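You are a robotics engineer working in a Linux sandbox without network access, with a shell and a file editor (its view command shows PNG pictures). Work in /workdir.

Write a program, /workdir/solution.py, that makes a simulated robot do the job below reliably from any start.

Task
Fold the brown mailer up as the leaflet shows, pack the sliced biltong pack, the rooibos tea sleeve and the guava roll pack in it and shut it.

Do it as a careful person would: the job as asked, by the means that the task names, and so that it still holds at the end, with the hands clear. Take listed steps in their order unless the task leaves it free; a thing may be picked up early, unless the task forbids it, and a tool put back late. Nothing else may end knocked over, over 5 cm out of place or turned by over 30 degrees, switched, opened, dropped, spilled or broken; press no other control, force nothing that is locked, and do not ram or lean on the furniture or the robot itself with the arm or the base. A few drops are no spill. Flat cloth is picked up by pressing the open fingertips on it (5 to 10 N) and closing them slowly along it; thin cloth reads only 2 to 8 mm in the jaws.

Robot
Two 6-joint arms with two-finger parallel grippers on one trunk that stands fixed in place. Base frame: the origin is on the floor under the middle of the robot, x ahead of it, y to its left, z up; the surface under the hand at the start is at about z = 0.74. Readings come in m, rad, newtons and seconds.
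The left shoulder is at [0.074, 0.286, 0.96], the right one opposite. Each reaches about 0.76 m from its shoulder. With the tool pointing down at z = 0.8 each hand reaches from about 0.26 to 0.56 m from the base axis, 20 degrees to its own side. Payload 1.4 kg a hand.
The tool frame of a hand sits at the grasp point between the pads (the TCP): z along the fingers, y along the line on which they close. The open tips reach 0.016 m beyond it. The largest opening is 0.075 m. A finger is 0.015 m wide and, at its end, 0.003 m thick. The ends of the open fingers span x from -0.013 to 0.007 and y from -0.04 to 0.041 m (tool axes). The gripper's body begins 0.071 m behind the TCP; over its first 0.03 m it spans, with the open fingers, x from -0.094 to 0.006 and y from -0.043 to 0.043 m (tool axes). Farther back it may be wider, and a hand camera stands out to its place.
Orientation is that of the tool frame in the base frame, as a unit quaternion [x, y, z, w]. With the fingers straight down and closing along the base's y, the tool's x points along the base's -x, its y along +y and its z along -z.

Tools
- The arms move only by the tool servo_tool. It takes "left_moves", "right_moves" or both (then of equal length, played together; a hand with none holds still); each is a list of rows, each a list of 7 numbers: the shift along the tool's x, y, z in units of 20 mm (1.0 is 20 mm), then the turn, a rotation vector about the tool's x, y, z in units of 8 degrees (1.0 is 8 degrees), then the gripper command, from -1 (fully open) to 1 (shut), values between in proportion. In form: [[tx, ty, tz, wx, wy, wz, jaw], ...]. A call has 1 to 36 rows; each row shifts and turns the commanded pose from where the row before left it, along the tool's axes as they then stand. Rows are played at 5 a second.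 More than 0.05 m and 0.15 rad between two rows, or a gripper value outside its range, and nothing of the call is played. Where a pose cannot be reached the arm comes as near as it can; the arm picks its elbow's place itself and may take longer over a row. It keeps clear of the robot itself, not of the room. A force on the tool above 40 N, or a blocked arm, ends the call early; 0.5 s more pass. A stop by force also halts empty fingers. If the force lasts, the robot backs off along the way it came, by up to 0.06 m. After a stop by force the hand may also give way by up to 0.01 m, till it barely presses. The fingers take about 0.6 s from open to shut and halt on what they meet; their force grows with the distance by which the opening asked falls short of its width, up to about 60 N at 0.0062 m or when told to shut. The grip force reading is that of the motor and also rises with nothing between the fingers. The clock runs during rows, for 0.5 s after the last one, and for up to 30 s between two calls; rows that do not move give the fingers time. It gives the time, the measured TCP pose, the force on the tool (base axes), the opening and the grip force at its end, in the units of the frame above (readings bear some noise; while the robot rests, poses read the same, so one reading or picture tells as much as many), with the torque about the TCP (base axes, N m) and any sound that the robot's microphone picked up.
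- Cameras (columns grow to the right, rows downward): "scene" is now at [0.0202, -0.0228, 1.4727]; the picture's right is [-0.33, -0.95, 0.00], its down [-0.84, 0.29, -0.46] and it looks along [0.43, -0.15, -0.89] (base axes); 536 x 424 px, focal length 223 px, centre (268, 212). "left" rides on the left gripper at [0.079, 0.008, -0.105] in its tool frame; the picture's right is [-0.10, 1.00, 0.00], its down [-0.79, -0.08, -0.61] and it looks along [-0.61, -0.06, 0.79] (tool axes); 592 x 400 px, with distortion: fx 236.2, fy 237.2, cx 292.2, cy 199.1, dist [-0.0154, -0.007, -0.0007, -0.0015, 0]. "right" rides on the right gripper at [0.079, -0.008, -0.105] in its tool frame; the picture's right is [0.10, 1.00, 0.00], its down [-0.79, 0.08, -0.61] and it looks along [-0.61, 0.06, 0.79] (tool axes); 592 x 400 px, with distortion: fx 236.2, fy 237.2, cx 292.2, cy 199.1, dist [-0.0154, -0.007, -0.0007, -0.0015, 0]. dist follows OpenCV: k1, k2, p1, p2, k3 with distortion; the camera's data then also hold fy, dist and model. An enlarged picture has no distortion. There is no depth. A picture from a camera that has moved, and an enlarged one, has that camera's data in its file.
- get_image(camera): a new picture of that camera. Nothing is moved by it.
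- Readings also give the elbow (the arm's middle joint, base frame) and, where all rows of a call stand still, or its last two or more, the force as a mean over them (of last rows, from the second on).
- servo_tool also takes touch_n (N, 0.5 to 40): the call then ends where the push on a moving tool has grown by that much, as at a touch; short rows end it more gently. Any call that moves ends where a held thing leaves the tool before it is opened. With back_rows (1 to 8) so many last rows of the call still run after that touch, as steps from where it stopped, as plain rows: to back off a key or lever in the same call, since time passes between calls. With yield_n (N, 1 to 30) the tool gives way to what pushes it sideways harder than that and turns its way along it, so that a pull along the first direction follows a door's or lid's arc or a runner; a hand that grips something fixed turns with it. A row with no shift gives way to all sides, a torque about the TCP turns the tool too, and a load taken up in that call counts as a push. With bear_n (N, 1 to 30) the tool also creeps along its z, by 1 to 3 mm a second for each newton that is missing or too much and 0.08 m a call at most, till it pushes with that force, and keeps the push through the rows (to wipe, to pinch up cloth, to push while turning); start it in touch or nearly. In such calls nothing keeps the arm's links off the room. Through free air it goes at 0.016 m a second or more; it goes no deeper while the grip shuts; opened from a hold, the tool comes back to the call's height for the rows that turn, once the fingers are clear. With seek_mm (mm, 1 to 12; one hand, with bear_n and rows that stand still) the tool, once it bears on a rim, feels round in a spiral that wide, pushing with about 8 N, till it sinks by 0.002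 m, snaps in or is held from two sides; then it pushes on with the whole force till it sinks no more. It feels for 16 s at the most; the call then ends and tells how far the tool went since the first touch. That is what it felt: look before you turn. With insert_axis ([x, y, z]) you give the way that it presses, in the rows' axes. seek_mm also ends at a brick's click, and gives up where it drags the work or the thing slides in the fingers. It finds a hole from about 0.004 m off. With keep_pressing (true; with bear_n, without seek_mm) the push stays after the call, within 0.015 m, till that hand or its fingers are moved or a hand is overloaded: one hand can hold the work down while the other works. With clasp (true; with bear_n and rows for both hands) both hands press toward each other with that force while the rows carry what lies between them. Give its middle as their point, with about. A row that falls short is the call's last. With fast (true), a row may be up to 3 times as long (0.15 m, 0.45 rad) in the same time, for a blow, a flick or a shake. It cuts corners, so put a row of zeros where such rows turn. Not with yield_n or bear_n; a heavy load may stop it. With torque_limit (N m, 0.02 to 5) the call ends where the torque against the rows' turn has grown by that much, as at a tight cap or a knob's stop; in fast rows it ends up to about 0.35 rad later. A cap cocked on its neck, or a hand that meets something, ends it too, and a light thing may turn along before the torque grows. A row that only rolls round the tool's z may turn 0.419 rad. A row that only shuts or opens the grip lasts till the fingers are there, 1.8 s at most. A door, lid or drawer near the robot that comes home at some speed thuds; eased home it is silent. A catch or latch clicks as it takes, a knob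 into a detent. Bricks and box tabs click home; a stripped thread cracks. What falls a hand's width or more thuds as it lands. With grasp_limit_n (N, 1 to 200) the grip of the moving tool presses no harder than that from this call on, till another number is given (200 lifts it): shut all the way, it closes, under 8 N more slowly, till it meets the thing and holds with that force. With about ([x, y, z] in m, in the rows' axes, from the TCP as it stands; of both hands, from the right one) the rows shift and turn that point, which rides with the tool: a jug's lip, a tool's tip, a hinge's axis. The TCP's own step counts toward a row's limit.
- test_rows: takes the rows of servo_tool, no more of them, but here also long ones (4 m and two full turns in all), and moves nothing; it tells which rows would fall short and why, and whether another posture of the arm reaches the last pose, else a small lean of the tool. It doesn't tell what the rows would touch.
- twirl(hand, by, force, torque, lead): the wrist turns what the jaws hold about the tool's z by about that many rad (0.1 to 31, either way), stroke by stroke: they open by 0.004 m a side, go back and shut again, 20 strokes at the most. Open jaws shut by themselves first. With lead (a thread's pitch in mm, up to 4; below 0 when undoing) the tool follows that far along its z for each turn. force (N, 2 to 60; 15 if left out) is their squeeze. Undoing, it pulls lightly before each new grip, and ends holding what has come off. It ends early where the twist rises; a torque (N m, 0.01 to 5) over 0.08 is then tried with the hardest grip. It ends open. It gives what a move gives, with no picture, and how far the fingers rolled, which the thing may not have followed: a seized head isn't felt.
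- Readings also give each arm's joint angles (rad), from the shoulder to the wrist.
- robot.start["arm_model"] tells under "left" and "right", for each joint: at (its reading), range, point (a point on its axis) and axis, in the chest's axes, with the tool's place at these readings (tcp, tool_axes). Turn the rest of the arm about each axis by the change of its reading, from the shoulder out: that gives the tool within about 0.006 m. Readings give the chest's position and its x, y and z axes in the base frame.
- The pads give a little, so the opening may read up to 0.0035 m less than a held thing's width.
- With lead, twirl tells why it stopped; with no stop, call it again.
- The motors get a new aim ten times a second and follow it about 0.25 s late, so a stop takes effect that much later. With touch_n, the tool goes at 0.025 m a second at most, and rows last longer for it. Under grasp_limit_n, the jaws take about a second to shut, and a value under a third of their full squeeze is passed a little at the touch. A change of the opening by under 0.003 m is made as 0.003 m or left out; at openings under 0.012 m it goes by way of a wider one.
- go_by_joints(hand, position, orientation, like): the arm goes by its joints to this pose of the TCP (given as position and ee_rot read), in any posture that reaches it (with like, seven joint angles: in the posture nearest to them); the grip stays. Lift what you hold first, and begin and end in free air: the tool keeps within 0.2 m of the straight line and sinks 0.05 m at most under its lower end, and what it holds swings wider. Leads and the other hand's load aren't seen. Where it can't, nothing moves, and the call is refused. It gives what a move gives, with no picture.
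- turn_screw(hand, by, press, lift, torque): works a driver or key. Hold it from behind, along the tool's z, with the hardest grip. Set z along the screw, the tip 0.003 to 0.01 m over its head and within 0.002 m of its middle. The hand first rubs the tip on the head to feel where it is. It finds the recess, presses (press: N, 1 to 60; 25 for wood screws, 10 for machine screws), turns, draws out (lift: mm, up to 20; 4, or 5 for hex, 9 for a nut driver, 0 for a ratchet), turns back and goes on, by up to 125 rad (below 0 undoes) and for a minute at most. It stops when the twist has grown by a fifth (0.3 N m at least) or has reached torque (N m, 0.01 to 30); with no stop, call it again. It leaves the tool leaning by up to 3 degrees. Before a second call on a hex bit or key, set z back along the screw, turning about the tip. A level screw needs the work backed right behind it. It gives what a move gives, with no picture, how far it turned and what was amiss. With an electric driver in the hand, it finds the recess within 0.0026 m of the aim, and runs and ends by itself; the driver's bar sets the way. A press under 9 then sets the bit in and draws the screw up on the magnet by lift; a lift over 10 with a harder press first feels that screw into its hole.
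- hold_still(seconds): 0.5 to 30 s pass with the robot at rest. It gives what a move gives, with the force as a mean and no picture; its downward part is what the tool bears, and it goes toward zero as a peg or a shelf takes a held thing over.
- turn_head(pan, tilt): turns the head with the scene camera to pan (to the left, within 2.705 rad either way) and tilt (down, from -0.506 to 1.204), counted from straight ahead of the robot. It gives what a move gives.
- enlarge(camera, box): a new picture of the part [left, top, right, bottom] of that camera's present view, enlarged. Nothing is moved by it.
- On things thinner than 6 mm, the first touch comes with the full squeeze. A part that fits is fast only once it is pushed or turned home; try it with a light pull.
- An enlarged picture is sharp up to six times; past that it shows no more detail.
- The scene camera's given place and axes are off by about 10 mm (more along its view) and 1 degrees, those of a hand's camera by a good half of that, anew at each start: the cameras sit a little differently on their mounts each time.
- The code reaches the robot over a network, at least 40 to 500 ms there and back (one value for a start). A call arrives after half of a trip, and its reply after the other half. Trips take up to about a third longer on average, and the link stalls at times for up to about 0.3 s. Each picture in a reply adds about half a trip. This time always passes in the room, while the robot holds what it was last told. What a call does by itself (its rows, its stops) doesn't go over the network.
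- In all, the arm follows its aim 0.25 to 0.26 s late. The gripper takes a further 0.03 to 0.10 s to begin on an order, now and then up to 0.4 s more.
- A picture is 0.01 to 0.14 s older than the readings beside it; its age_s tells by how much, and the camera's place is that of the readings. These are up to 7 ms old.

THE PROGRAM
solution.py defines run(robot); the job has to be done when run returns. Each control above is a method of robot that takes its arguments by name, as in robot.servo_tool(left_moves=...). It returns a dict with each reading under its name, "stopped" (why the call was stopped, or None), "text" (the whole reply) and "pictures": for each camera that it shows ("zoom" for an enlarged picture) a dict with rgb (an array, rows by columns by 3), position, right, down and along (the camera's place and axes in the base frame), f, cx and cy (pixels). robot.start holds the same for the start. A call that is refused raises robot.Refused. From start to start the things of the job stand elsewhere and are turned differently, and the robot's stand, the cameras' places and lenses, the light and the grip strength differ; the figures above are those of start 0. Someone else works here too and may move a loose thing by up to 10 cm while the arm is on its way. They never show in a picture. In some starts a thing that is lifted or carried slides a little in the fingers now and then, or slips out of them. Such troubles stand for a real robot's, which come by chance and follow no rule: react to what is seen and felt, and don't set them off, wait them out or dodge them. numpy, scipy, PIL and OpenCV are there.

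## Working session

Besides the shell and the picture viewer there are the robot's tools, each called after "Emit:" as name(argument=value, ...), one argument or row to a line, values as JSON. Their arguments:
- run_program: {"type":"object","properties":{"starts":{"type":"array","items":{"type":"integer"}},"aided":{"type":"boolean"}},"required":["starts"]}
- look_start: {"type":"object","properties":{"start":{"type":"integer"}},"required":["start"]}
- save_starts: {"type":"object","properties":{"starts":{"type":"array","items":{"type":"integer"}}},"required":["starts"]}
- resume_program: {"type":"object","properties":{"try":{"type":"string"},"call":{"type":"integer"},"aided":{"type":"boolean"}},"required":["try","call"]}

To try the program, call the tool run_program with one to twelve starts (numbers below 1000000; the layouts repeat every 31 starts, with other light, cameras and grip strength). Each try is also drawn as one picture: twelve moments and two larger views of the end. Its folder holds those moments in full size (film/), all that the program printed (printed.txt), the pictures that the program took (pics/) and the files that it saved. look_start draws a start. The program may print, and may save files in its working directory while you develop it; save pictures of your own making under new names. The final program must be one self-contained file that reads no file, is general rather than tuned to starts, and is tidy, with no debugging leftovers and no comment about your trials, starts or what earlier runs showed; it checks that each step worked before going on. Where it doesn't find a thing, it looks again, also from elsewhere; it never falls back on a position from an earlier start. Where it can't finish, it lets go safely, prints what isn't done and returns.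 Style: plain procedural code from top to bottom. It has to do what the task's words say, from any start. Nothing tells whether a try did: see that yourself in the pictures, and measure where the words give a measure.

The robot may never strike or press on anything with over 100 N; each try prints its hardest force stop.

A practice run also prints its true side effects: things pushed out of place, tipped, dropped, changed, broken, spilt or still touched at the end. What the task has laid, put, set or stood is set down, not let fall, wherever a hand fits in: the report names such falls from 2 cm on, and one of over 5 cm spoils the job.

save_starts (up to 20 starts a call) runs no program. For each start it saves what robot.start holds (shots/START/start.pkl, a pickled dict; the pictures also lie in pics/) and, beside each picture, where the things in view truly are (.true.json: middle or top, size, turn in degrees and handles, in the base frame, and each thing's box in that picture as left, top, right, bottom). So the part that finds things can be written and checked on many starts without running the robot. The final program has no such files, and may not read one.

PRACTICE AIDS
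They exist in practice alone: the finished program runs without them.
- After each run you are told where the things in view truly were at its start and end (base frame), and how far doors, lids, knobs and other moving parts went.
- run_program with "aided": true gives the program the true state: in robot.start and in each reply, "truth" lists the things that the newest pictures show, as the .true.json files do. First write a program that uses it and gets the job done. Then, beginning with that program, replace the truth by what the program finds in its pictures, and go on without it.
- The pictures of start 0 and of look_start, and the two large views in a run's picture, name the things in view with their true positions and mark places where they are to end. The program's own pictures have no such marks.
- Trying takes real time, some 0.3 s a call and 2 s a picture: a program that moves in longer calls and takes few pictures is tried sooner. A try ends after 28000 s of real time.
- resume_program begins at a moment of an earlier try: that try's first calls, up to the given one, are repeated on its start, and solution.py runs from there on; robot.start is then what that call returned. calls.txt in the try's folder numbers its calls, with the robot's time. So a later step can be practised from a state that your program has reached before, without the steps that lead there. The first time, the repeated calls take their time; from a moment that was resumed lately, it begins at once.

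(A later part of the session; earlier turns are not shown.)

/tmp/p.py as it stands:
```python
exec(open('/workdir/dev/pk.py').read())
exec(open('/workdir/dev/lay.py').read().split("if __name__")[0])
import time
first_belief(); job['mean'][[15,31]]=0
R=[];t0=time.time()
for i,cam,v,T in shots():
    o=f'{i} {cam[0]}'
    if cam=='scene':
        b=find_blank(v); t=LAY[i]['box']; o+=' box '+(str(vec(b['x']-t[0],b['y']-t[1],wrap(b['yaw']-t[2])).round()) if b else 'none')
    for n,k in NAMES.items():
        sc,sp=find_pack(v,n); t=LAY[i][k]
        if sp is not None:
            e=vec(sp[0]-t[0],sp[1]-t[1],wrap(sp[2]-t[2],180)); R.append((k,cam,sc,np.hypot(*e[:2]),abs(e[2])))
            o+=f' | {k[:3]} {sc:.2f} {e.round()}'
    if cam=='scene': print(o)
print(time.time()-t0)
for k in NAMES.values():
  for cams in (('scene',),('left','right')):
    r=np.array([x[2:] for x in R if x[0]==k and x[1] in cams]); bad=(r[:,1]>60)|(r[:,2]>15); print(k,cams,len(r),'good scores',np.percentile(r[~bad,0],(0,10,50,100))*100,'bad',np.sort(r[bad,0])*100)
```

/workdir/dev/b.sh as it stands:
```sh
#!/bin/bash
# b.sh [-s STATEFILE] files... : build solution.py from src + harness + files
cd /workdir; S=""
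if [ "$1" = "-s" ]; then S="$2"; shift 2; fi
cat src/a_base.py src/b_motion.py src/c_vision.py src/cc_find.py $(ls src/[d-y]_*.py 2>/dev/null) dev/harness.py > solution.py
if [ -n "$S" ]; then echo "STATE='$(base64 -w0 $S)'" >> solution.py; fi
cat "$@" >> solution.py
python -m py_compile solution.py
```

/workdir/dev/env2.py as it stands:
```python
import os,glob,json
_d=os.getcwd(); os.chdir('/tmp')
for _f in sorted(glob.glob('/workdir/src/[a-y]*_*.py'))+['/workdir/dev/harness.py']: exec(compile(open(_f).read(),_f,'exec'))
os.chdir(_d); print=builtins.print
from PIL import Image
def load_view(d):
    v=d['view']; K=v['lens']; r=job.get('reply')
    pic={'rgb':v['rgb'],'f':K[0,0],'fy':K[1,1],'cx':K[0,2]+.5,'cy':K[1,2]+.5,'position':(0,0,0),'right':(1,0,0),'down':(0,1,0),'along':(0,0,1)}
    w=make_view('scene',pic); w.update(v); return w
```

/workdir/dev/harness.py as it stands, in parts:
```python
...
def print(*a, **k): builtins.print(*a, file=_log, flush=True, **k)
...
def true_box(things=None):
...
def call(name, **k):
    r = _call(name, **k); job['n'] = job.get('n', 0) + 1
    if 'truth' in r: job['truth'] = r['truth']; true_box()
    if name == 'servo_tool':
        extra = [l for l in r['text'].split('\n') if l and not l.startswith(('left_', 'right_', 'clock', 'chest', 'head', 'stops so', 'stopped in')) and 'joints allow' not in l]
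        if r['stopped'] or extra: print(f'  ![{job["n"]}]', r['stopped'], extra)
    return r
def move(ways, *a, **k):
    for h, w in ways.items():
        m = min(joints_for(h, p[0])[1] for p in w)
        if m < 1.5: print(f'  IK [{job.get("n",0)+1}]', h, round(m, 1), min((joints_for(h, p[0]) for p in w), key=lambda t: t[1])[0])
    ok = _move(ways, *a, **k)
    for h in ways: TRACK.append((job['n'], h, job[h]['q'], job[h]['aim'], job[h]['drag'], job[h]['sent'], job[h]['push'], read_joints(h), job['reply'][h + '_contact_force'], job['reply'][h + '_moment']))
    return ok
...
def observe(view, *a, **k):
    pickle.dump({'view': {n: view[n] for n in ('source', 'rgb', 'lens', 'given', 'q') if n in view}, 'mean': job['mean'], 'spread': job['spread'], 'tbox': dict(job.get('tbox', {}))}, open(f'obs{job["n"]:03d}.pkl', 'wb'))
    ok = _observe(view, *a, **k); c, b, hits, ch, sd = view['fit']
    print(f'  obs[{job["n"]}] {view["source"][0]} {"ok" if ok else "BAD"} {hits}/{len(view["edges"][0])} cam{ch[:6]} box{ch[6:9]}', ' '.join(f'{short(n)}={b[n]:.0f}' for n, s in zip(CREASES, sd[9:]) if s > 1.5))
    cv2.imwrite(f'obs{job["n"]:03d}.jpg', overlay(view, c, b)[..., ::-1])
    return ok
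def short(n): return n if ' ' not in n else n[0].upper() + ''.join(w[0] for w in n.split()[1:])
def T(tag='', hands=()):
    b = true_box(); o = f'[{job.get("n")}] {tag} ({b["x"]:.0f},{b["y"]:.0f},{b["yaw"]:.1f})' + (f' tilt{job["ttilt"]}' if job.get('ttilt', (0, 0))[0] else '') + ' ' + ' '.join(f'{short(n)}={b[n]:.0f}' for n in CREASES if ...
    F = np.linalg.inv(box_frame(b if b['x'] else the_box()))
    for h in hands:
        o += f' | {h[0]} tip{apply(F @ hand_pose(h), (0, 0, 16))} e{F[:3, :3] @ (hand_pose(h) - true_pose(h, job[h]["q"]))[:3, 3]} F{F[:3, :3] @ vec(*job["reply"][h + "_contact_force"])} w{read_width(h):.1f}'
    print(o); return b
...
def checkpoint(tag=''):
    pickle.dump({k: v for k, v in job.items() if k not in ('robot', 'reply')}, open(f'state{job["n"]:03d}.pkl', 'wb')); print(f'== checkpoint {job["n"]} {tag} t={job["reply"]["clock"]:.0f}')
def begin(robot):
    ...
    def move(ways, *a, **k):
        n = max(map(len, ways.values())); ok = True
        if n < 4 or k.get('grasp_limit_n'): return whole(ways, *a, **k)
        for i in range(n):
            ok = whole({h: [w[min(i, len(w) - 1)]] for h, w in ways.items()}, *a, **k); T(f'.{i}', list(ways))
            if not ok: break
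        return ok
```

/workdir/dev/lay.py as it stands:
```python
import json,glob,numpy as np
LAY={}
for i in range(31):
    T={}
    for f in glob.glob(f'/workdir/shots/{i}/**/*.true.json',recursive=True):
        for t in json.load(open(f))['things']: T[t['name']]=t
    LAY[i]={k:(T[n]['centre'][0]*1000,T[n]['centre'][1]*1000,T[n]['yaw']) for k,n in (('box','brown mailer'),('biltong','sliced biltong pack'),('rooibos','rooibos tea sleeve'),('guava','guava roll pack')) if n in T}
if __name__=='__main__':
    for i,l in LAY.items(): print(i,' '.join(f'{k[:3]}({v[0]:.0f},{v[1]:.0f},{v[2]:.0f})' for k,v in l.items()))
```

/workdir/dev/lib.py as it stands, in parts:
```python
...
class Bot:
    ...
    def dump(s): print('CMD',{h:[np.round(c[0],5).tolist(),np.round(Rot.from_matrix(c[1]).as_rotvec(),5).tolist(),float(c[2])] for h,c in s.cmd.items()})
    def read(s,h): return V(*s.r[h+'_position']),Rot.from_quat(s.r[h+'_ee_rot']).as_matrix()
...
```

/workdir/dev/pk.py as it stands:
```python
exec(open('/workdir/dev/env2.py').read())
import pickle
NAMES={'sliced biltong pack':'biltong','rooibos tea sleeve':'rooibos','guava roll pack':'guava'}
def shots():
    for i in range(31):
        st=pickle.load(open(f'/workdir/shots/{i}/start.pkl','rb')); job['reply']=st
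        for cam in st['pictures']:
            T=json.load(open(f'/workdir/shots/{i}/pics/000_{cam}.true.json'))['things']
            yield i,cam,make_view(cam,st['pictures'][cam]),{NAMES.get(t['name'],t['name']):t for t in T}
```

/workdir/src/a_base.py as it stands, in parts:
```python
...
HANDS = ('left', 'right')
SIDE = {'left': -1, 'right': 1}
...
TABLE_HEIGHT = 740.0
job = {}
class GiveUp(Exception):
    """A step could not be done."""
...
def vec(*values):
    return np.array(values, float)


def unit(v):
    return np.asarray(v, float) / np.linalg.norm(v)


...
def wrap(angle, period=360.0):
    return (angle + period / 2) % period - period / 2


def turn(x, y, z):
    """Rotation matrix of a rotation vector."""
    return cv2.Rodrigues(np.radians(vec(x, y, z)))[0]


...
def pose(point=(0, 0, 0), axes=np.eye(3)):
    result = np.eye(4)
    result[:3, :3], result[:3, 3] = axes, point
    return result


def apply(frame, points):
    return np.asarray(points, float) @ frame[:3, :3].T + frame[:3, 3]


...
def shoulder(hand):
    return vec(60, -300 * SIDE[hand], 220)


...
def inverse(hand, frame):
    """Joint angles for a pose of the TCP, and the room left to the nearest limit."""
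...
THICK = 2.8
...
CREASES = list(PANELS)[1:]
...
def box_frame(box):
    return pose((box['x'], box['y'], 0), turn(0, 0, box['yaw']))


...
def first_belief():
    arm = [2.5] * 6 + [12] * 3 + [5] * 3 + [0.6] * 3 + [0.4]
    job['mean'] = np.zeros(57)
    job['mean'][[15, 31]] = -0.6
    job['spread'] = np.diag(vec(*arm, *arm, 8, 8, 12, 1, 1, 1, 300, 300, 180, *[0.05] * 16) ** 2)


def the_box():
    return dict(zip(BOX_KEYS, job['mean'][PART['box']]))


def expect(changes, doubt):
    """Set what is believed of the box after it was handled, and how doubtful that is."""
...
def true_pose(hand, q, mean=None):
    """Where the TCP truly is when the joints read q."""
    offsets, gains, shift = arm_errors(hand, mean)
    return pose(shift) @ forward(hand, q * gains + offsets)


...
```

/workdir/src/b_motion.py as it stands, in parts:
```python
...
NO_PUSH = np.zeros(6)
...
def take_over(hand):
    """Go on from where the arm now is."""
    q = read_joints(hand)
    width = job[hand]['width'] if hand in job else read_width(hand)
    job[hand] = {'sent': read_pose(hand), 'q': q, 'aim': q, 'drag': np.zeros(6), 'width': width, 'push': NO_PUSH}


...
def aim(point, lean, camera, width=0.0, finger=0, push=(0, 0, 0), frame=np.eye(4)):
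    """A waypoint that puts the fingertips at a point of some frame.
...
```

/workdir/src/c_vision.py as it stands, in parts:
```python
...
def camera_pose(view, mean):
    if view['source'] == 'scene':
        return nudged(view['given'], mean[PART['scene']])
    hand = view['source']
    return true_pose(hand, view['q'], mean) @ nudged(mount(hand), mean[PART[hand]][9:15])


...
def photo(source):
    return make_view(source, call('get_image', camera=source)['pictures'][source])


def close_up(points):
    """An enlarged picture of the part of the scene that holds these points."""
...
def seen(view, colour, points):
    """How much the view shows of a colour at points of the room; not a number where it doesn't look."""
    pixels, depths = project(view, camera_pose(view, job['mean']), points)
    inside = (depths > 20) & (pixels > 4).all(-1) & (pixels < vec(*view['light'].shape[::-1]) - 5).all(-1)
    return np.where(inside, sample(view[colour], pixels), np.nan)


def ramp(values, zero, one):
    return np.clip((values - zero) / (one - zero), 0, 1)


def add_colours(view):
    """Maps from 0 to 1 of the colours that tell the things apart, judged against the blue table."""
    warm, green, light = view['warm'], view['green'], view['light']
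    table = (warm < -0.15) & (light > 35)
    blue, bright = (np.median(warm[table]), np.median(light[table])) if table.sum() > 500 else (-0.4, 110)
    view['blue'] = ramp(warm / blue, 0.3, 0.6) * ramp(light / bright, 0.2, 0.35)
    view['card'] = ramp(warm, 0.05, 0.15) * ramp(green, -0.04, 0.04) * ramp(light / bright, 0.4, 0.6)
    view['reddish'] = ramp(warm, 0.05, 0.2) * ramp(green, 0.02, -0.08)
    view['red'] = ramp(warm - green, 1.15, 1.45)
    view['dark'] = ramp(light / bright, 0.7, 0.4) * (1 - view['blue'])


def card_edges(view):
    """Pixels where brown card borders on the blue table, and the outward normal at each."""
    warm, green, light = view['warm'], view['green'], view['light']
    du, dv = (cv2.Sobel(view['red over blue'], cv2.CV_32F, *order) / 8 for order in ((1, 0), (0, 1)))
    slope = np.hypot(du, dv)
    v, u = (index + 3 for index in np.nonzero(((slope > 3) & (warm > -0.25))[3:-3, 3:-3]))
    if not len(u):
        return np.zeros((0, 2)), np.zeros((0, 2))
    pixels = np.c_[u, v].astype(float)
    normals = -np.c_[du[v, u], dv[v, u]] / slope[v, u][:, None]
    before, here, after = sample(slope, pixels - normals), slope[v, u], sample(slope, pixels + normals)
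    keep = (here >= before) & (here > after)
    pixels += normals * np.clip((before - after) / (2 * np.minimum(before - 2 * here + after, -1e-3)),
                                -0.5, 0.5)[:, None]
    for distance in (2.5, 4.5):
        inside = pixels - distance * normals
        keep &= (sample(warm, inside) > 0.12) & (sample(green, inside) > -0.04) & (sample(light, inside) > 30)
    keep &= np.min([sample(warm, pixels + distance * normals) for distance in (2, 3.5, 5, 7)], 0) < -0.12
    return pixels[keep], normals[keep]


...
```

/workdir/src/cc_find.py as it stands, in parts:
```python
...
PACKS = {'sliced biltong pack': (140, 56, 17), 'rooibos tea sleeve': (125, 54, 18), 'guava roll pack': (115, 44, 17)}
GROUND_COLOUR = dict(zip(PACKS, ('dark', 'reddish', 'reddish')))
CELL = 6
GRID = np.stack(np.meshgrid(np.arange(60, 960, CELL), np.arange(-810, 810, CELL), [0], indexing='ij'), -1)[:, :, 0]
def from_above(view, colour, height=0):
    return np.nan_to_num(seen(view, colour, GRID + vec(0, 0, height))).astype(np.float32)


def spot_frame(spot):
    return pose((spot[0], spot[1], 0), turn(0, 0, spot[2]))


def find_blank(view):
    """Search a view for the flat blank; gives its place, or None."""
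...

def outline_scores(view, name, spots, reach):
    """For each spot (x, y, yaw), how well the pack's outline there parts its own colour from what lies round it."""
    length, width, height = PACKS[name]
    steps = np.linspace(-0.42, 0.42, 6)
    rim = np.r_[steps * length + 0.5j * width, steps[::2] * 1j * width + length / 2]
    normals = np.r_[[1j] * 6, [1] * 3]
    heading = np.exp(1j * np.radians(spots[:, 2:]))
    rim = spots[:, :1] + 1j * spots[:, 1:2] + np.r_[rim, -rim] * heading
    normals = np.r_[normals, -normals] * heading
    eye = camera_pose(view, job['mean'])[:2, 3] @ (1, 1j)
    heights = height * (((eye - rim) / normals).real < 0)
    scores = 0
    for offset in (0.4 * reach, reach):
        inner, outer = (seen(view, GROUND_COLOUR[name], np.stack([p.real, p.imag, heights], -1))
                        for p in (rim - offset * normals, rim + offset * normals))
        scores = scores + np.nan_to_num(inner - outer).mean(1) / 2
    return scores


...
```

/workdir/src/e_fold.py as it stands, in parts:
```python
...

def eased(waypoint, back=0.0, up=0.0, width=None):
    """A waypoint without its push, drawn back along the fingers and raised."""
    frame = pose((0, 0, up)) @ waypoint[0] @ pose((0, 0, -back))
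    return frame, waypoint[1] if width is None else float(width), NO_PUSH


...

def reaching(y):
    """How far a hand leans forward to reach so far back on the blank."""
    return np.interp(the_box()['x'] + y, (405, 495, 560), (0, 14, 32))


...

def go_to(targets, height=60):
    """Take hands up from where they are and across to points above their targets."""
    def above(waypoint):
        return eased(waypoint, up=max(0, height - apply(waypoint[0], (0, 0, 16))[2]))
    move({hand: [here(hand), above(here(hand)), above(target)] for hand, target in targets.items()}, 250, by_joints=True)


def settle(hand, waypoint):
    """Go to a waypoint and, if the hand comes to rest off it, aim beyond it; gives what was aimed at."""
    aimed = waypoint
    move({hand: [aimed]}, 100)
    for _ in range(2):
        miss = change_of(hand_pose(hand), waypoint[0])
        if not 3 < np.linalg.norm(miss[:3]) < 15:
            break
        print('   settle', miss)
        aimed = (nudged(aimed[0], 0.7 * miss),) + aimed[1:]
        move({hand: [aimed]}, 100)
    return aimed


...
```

```bash
cd /workdir; python - <<'E'
p='src/c_vision.py'; s=open(p).read()
a=s.index("def add_colours"); b=s.index("def card_edges")
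s=s[:a]+'''def add_colours(view):
    """Maps from 0 to 1 of the colours that tell the things apart, judged against the blue table."""
    maps = np.array([view['warm'], view['green'], view['light']])
    table = (view['warm'] < -0.15) & (view['light'] > 35)
    usual = np.median(maps[:, table], axis=1) if table.sum() > 500 else (-0.42, 0.09, 110)
    warm, green, light = maps[0] - usual[0], maps[1] - usual[1], maps[2] / usual[2]
    view['blue'] = ramp(maps[0] / usual[0], 0.3, 0.6) * ramp(light, 0.2, 0.35)
    view['card'] = ramp(warm, 0.45, 0.55) * ramp(green, -0.13, -0.05) * ramp(light, 0.4, 0.6)
    view['red'] = ramp(warm - green, 1.5, 1.8)
    view['pink'] = ramp(warm, 0.45, 0.6) * ramp(green, -0.07, -0.17) * (1 - view['red'])
    view['black'] = ramp(light, 0.75, 0.5) * (1 - view['blue']) * (1 - view['red'])
    view['ground'] = np.maximum(view['blue'], view['card'])


'''+s[b:]
open(p,'w').write(s)
p='src/cc_find.py'; s=open(p).read()
s=s.replace("GROUND_COLOUR = dict(zip(PACKS, ('dark', 'reddish', 'reddish')))","OWN_COLOUR = dict(zip(PACKS, ('black', 'red', 'pink')))")
a=s.index("def outline_scores")
s=s[:a]+'''def side_scores(view, name, spots, reach):
    """For each spot (x, y, yaw) and each side of a pack there, how well that side parts its colour from the ground."""
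    length, width, height = PACKS[name]
    steps = np.linspace(-0.4, 0.4, 5)
    rim = np.r_[steps * length + 0.5j * width, steps * 1j * width + length / 2]
    normals = np.repeat([1j, 1, -1j, -1], 5)
    heading = np.exp(1j * np.radians(spots[:, 2:]))
    rim, normals = spots[:, :1] + 1j * spots[:, 1:2] + np.r_[rim, -rim] * heading, normals * heading
    eye = camera_pose(view, job['mean'])[:2, 3] @ (1, 1j)
    heights = height * (((eye - rim) / normals).real < 0)
    scores = 0
    for offset in (0.5 * reach, reach):
        inner, outer = (np.stack([p.real, p.imag, heights], -1) for p in (rim - offset * normals, rim + offset * normals))
        scores = scores + np.nan_to_num(seen(view, OWN_COLOUR[name], inner) * seen(view, 'ground', outer)) / 2
    return scores.reshape(-1, 4, 5).mean(2)


def looks_like(name, share):
    """Whether these shares of colours on a pack's top are those of the named one."""
    biltong = (share['black'] > 0.15) & (share['card'] > 0.08) & (share['pink'] + share['red'] < 0.25)
    rooibos = (share['red'] > 0.25) & (share['pink'] + share['red'] > 0.5)
    guava = (share['pink'] > 0.6) & (share['red'] < 0.25)
    return (share['blue'] < 0.2) & dict(zip(PACKS, (biltong, rooibos, guava)))[name]


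def find_pack(view, name):
    """Search a view for a pack lying on the table; gives how well it fits and its spot (x, y, yaw)."""
    length, width, height = PACKS[name]
    colours = ('blue', 'card', 'pink', 'red', 'black')
    likely = looks_like(name, {colour: cv2.blur(from_above(view, colour, height), (7, 7)) for colour in colours})
    spots = np.array([(x, y, yaw) for x, y, _ in GRID[likely] for yaw in range(0, 180, 10)], float)
    if not len(spots):
        return 0, None
    spot = spots[side_scores(view, name, spots, 9).sum(1).argmax()]
    around = np.stack(np.meshgrid(*[np.arange(-3, 4)] * 3), -1).reshape(-1, 3)
    for step, reach in ((2, 6), (1, 4), (0.6, 3)):
        scores = side_scores(view, name, spot + step * around, reach).mean(1)
        spot = spot + step * around[scores > scores.max() - 0.02].mean(0)
    top = apply(spot_frame(spot), [(x * length, y * width, height) for x in np.linspace(-0.4, 0.4, 17)
                                   for y in np.linspace(-0.4, 0.4, 9)])
    if not looks_like(name, {colour: np.nan_to_num(seen(view, colour, top)).mean() for colour in colours}):
        return 0, None
    return np.sort(side_scores(view, name, spot[None], 9)[0]) @ (0.25, 0.5, 0.25, 0), spot
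'''
open(p,'w').write(s)
E
sed -i "s/if cam=='scene': print(o)/pass/; s/b=find_blank(v); /b=None; /" /tmp/p.py; python /tmp/p.py
```

```text
83.17997479438782
biltong ('scene',) 30 good scores [39.6 44.6 60.3 86. ] bad [18.7 33.4 36.2 36.8 38.6 52.2 53.  53.1 58.7 60.5 64.3]
biltong ('left', 'right') 59 good scores [22.6 34.  62.4 98. ] bad [16.4 17.  24.2 24.6 28.8 32.7 33.3 35.  35.3 36.2 37.3 38.2 39.2 40.3 40.6 41.6 41.8 41.9 42.3 42.4 45.9 48.2 50.4 50.5 50.5 50.7 54.4 55.6 56.7 57.1 57.2 57.7 58.  58.  61.8 64.3 68.6]
rooibos ('scene',) 26 good scores [ 2.1 14.5 36.2 65.9] bad [ 0.   0.   0.   0.   0.4  2.   2.8 10.3]
rooibos ('left', 'right') 57 good scores [10.9 14.8 41.2 94.8] bad [ 0.   0.   0.   0.   0.   0.   0.   3.1  5.  11.  11.7 12.5 13.7 13.7 15.  15.8 16.9 19.9 20.  24. ]
guava ('scene',) 30 good scores [17.3 22.8 39.3 82.9] bad [ 4.8 35.1]
guava ('left', 'right') 41 good scores [18.1 35.3 61.3 99.3] bad [ 0.   0.   2.2  5.   6.2 10.7 11.3 11.4 11.7 11.7 13.2 13.6 16.6 17.8 19.1]
```

```bash
cd /workdir; cat > src/d_setup.py <<'E'


# ---------------------------------------------------------------- getting ready

def own_side(hand, x, y, z, lean_x=0, lean_in=0, camera=180, width=0):
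    """A waypoint in the room, given as for the left hand and mirrored for the right one."""
    s = -SIDE[hand]
    return aim((x, s * y, z), (lean_x, -s * lean_in), s * camera, width)


def eased(waypoint, back=0.0, up=0.0, width=None):
    """A waypoint without its push, drawn back along the fingers and raised."""
    frame = pose((0, 0, up)) @ waypoint[0] @ pose((0, 0, -back))
    return frame, waypoint[1] if width is None else float(width), NO_PUSH


def here(hand):
    return true_pose(hand, job[hand]['q']), job[hand]['width'], NO_PUSH


def above(waypoint, height):
    return eased(waypoint, up=max(0, height - apply(waypoint[0], (0, 0, 16))[2]))


def go_to(targets, height=60):
    """Take hands up from where they are and across to points above their targets."""
    move({hand: [here(hand), above(here(hand), height), above(target, height)] for hand, target in targets.items()},
         250, by_joints=True)


def stand_back(hands=HANDS, posture=(330, 300, 170, 0, 15, 160), height=110):
    go_to({hand: own_side(hand, *posture) for hand in hands}, height)


def wake_up():
    """Send both arms to a known pose beside the work and turn the head to the table."""
    for hand in HANDS:
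        frame = own_side(hand, 330, 330, 190)[0]
        call('go_by_joints', hand=hand, position=((frame[:3, 3] + (0, 0, TABLE_HEIGHT)) / 1000).tolist(),
             orientation=Rotation.from_matrix(frame[:3, :3]).as_quat().tolist(),
             like=job['reply'][hand + '_joint angles'])
        take_over(hand)
        q = inverse(hand, frame)[0]
        job[hand].update(sent=frame, q=q, aim=q)
    call('turn_head', pan=0.0, tilt=1.1)


def locate_blank():
    """Find the flat blank anew."""
    job['scene'] = photo('scene')
    place = find_blank(job['scene'])
    if place is None:
        raise GiveUp('the flat mailer was not found')
    expect({'x': place['x'], 'y': place['y']}, 20)
    expect({'yaw': wrap(place['yaw'] + 90) - 90}, 4)
    observe(job['scene'])


def calibrate():
    """Look at the flat blank from many postures to learn where the hands truly are."""
    for posture in ((330, 140, 120, 0, 0, 180), (400, 120, 90, 0, 25, 90), (450, 130, 100, 25, 15, 130),
                    (330, 100, 70, 0, 45, 180), (430, 150, 90, -10, 10, 60), (390, 110, 60, 35, 15, 170)):
        move({hand: [own_side(hand, *posture)] for hand in HANDS}, 250, by_joints=True)
        for hand in HANDS:
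            observe(photo(hand))


# ---------------------------------------------------------------- laying the blank square

WORK_PLACE = {'x': 400, 'y': 15, 'yaw': -90}
TURNING_POINT = vec(425, 20, 0)
BLANK_MIDDLE = vec(0, 40, 0)


def next_stroke(box):
    """The shift of the blank's middle, and the turn about it, that take it on toward the work place."""
    angle = wrap(WORK_PLACE['yaw'] - box['yaw'])
    goal = TURNING_POINT if abs(angle) > 45 else apply(box_frame(WORK_PLACE), BLANK_MIDDLE)
    shift = goal - apply(box_frame(box), BLANK_MIDDLE)
    distance = np.linalg.norm(shift)
    most = np.interp(distance, (50, 100), (45, 12))
    return shift * min(1, 65 / max(distance, 1)), np.clip(angle, -most, most)


def pressing(hand, point, push=(0, 0, 0)):
    """Shut fingertips on a point of the room, leaning away from the shoulder as far as is needed to reach it."""
    out = (point - shoulder(hand))[:2]
    lean = np.interp(np.linalg.norm(out), (360, 440, 520, 600), (10, 18, 30, 42))
    return aim(point, lean * unit(out), 180 + 15 * SIDE[hand], push=push)


def drag_blank(shift, angle):
    """Slide the blank under two pressing hands; they go farther, as they slip on it."""
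    middle = apply(box_frame(the_box()), BLANK_MIDDLE)
    shift, angle = 1.4 * shift, 1.4 * angle
    grasp = np.clip(vec(410, 0, 0) - middle - shift / 2, -35, 35) + vec(0, 0, THICK)
    ways = {}
    for hand in HANDS:
        spoke = grasp + turn(0, 0, -angle / 2) @ vec(0, -95 * SIDE[hand], 0)
        points = [middle + shift * part + turn(0, 0, angle * part) @ spoke for part in np.linspace(0, 1, 5)]
        pulls = [3 * unit(b - a + 1e-6) - vec(0, 0, 7) for a, b in zip(points, points[1:])]
        first, last = pressing(hand, points[0]), pressing(hand, points[-1])
        ways[hand] = ([eased(first, up=8), pressing(hand, points[0], (0, 0, -7))]
                      + [pressing(hand, point, pull) for point, pull in zip(points, pulls[:1] + pulls)]
                      + [pressing(hand, points[-1], (0, 0, -7)), last, eased(last, up=25)])
    go_to({hand: way[0] for hand, way in ways.items()}, 50)
    move(ways, 70)


def lay_square():
    """Bring the flat blank to the work place, with its front wall toward the robot."""
    for _ in range(20):
        shift, angle = next_stroke(the_box())
        if np.linalg.norm(shift) < 10 and abs(angle) < 3:
            return
        before = true_box()
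        drag_blank(shift, angle)
        stand_back(height=50)
        locate_blank()
        b = T('dragged'); print('      wanted', shift[:2], round(angle), 'got', (apply(box_frame(b), BLANK_MIDDLE) - apply(box_frame(before), BLANK_MIDDLE))[:2], round(wrap(b['yaw'] - before['yaw'])))
    raise GiveUp('the flat mailer could not be laid square')
E
python - <<'E'
p='/workdir/src/e_fold.py'; s=open(p).read()
a=s.index("def eased("); b=s.index("def reaching(")
s=s[:a]+s[b:]
a=s.index("def go_to("); b=s.index("def settle(")
s=s[:a]+s[b:]
open(p,'w').write(s)
E
cat >> dev/harness.py <<'E'
def keep(view, tag):
    pickle.dump({'view': {n: view[n] for n in ('source', 'rgb', 'lens', 'given', 'q') if n in view}, 'mean': job['mean'], 'truth': job.get('truth')}, open(f'{tag}{job["n"]:03d}.pkl', 'wb')); return view
def ERR(tag=''):
    b, t = the_box(), true_box(); print(f'  ERR {tag}', vec(*[wrap(b[k] - t[k]) for k in ('x', 'y', 'yaw')]), ' '.join(f'{short(n)}:{b[n]:.0f}/{t[n]:.0f}' for n in CREASES if abs(b[n] - t[n]) > 4))
E
cat > dev/h7.py <<'E'
def run(robot):
    begin(robot); wake_up(); locate_blank(); T('start'); ERR()
    calibrate(); ERR('cal'); checkpoint()
    for posture in ((260,460,210,10,0,170),(330,300,170,0,0,180)):
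        stand_back(posture=posture)
        for h in HANDS:
            s=-SIDE[h]; keep(close_up([(x,s*y,0) for x in (170,720) for y in (100,620)]),'pk'); keep(photo(h),'pk')
    try: lay_square()
    except GiveUp as e: print(e)
    ERR('end'); checkpoint()
E
dev/b.sh dev/h7.py; python - <<'E'
exec(open('/workdir/dev/env2.py').read())
first_belief()
for p in ((260,460,210,10,0,170),(330,300,170,0,0,180),(330, 300, 170, 0, 15, 160)): print(inverse('left',own_side('left',*p)[0]))
for x in (250,300,350,400,450,500,550,600): print(x,[ (inverse('left',pressing('left',vec(x,y,3))[0])[0][2:4].round().tolist()) for y in (-60,20,100,200)])
E
```

```text
(array([ 35.8,  -4.8, 111.5,  65.2,  -5.8, -45.4]), np.float64(22.696821420129197))
(array([  0. ,  10.4, 105.6,  64. ,  -0. ,  -0. ]), np.float64(23.882240551276794))
(array([  6. ,  10.7, 105.8,  65.1, -14.9, -26.2]), np.float64(22.759222566407686))
250 [[107.0, 20.0], [120.0, 19.0], [135.0, 13.0], [149.0, 8.0]]
300 [[102.0, 20.0], [112.0, 22.0], [125.0, 17.0], [138.0, 12.0]]
350 [[98.0, 17.0], [105.0, 21.0], [114.0, 22.0], [126.0, 17.0]]
400 [[93.0, 13.0], [99.0, 21.0], [106.0, 22.0], [113.0, 23.0]]
450 [[88.0, 9.0], [94.0, 16.0], [98.0, 21.0], [104.0, 22.0]]
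500 [[83.0, 5.0], [89.0, 11.0], [93.0, 16.0], [96.0, 20.0]]
550 [[74.0, 4.0], [83.0, 6.0], [87.0, 11.0], [91.0, 14.0]]
600 [[51.0, 15.0], [73.0, 4.0], [80.0, 5.0], [84.0, 8.0]]
```

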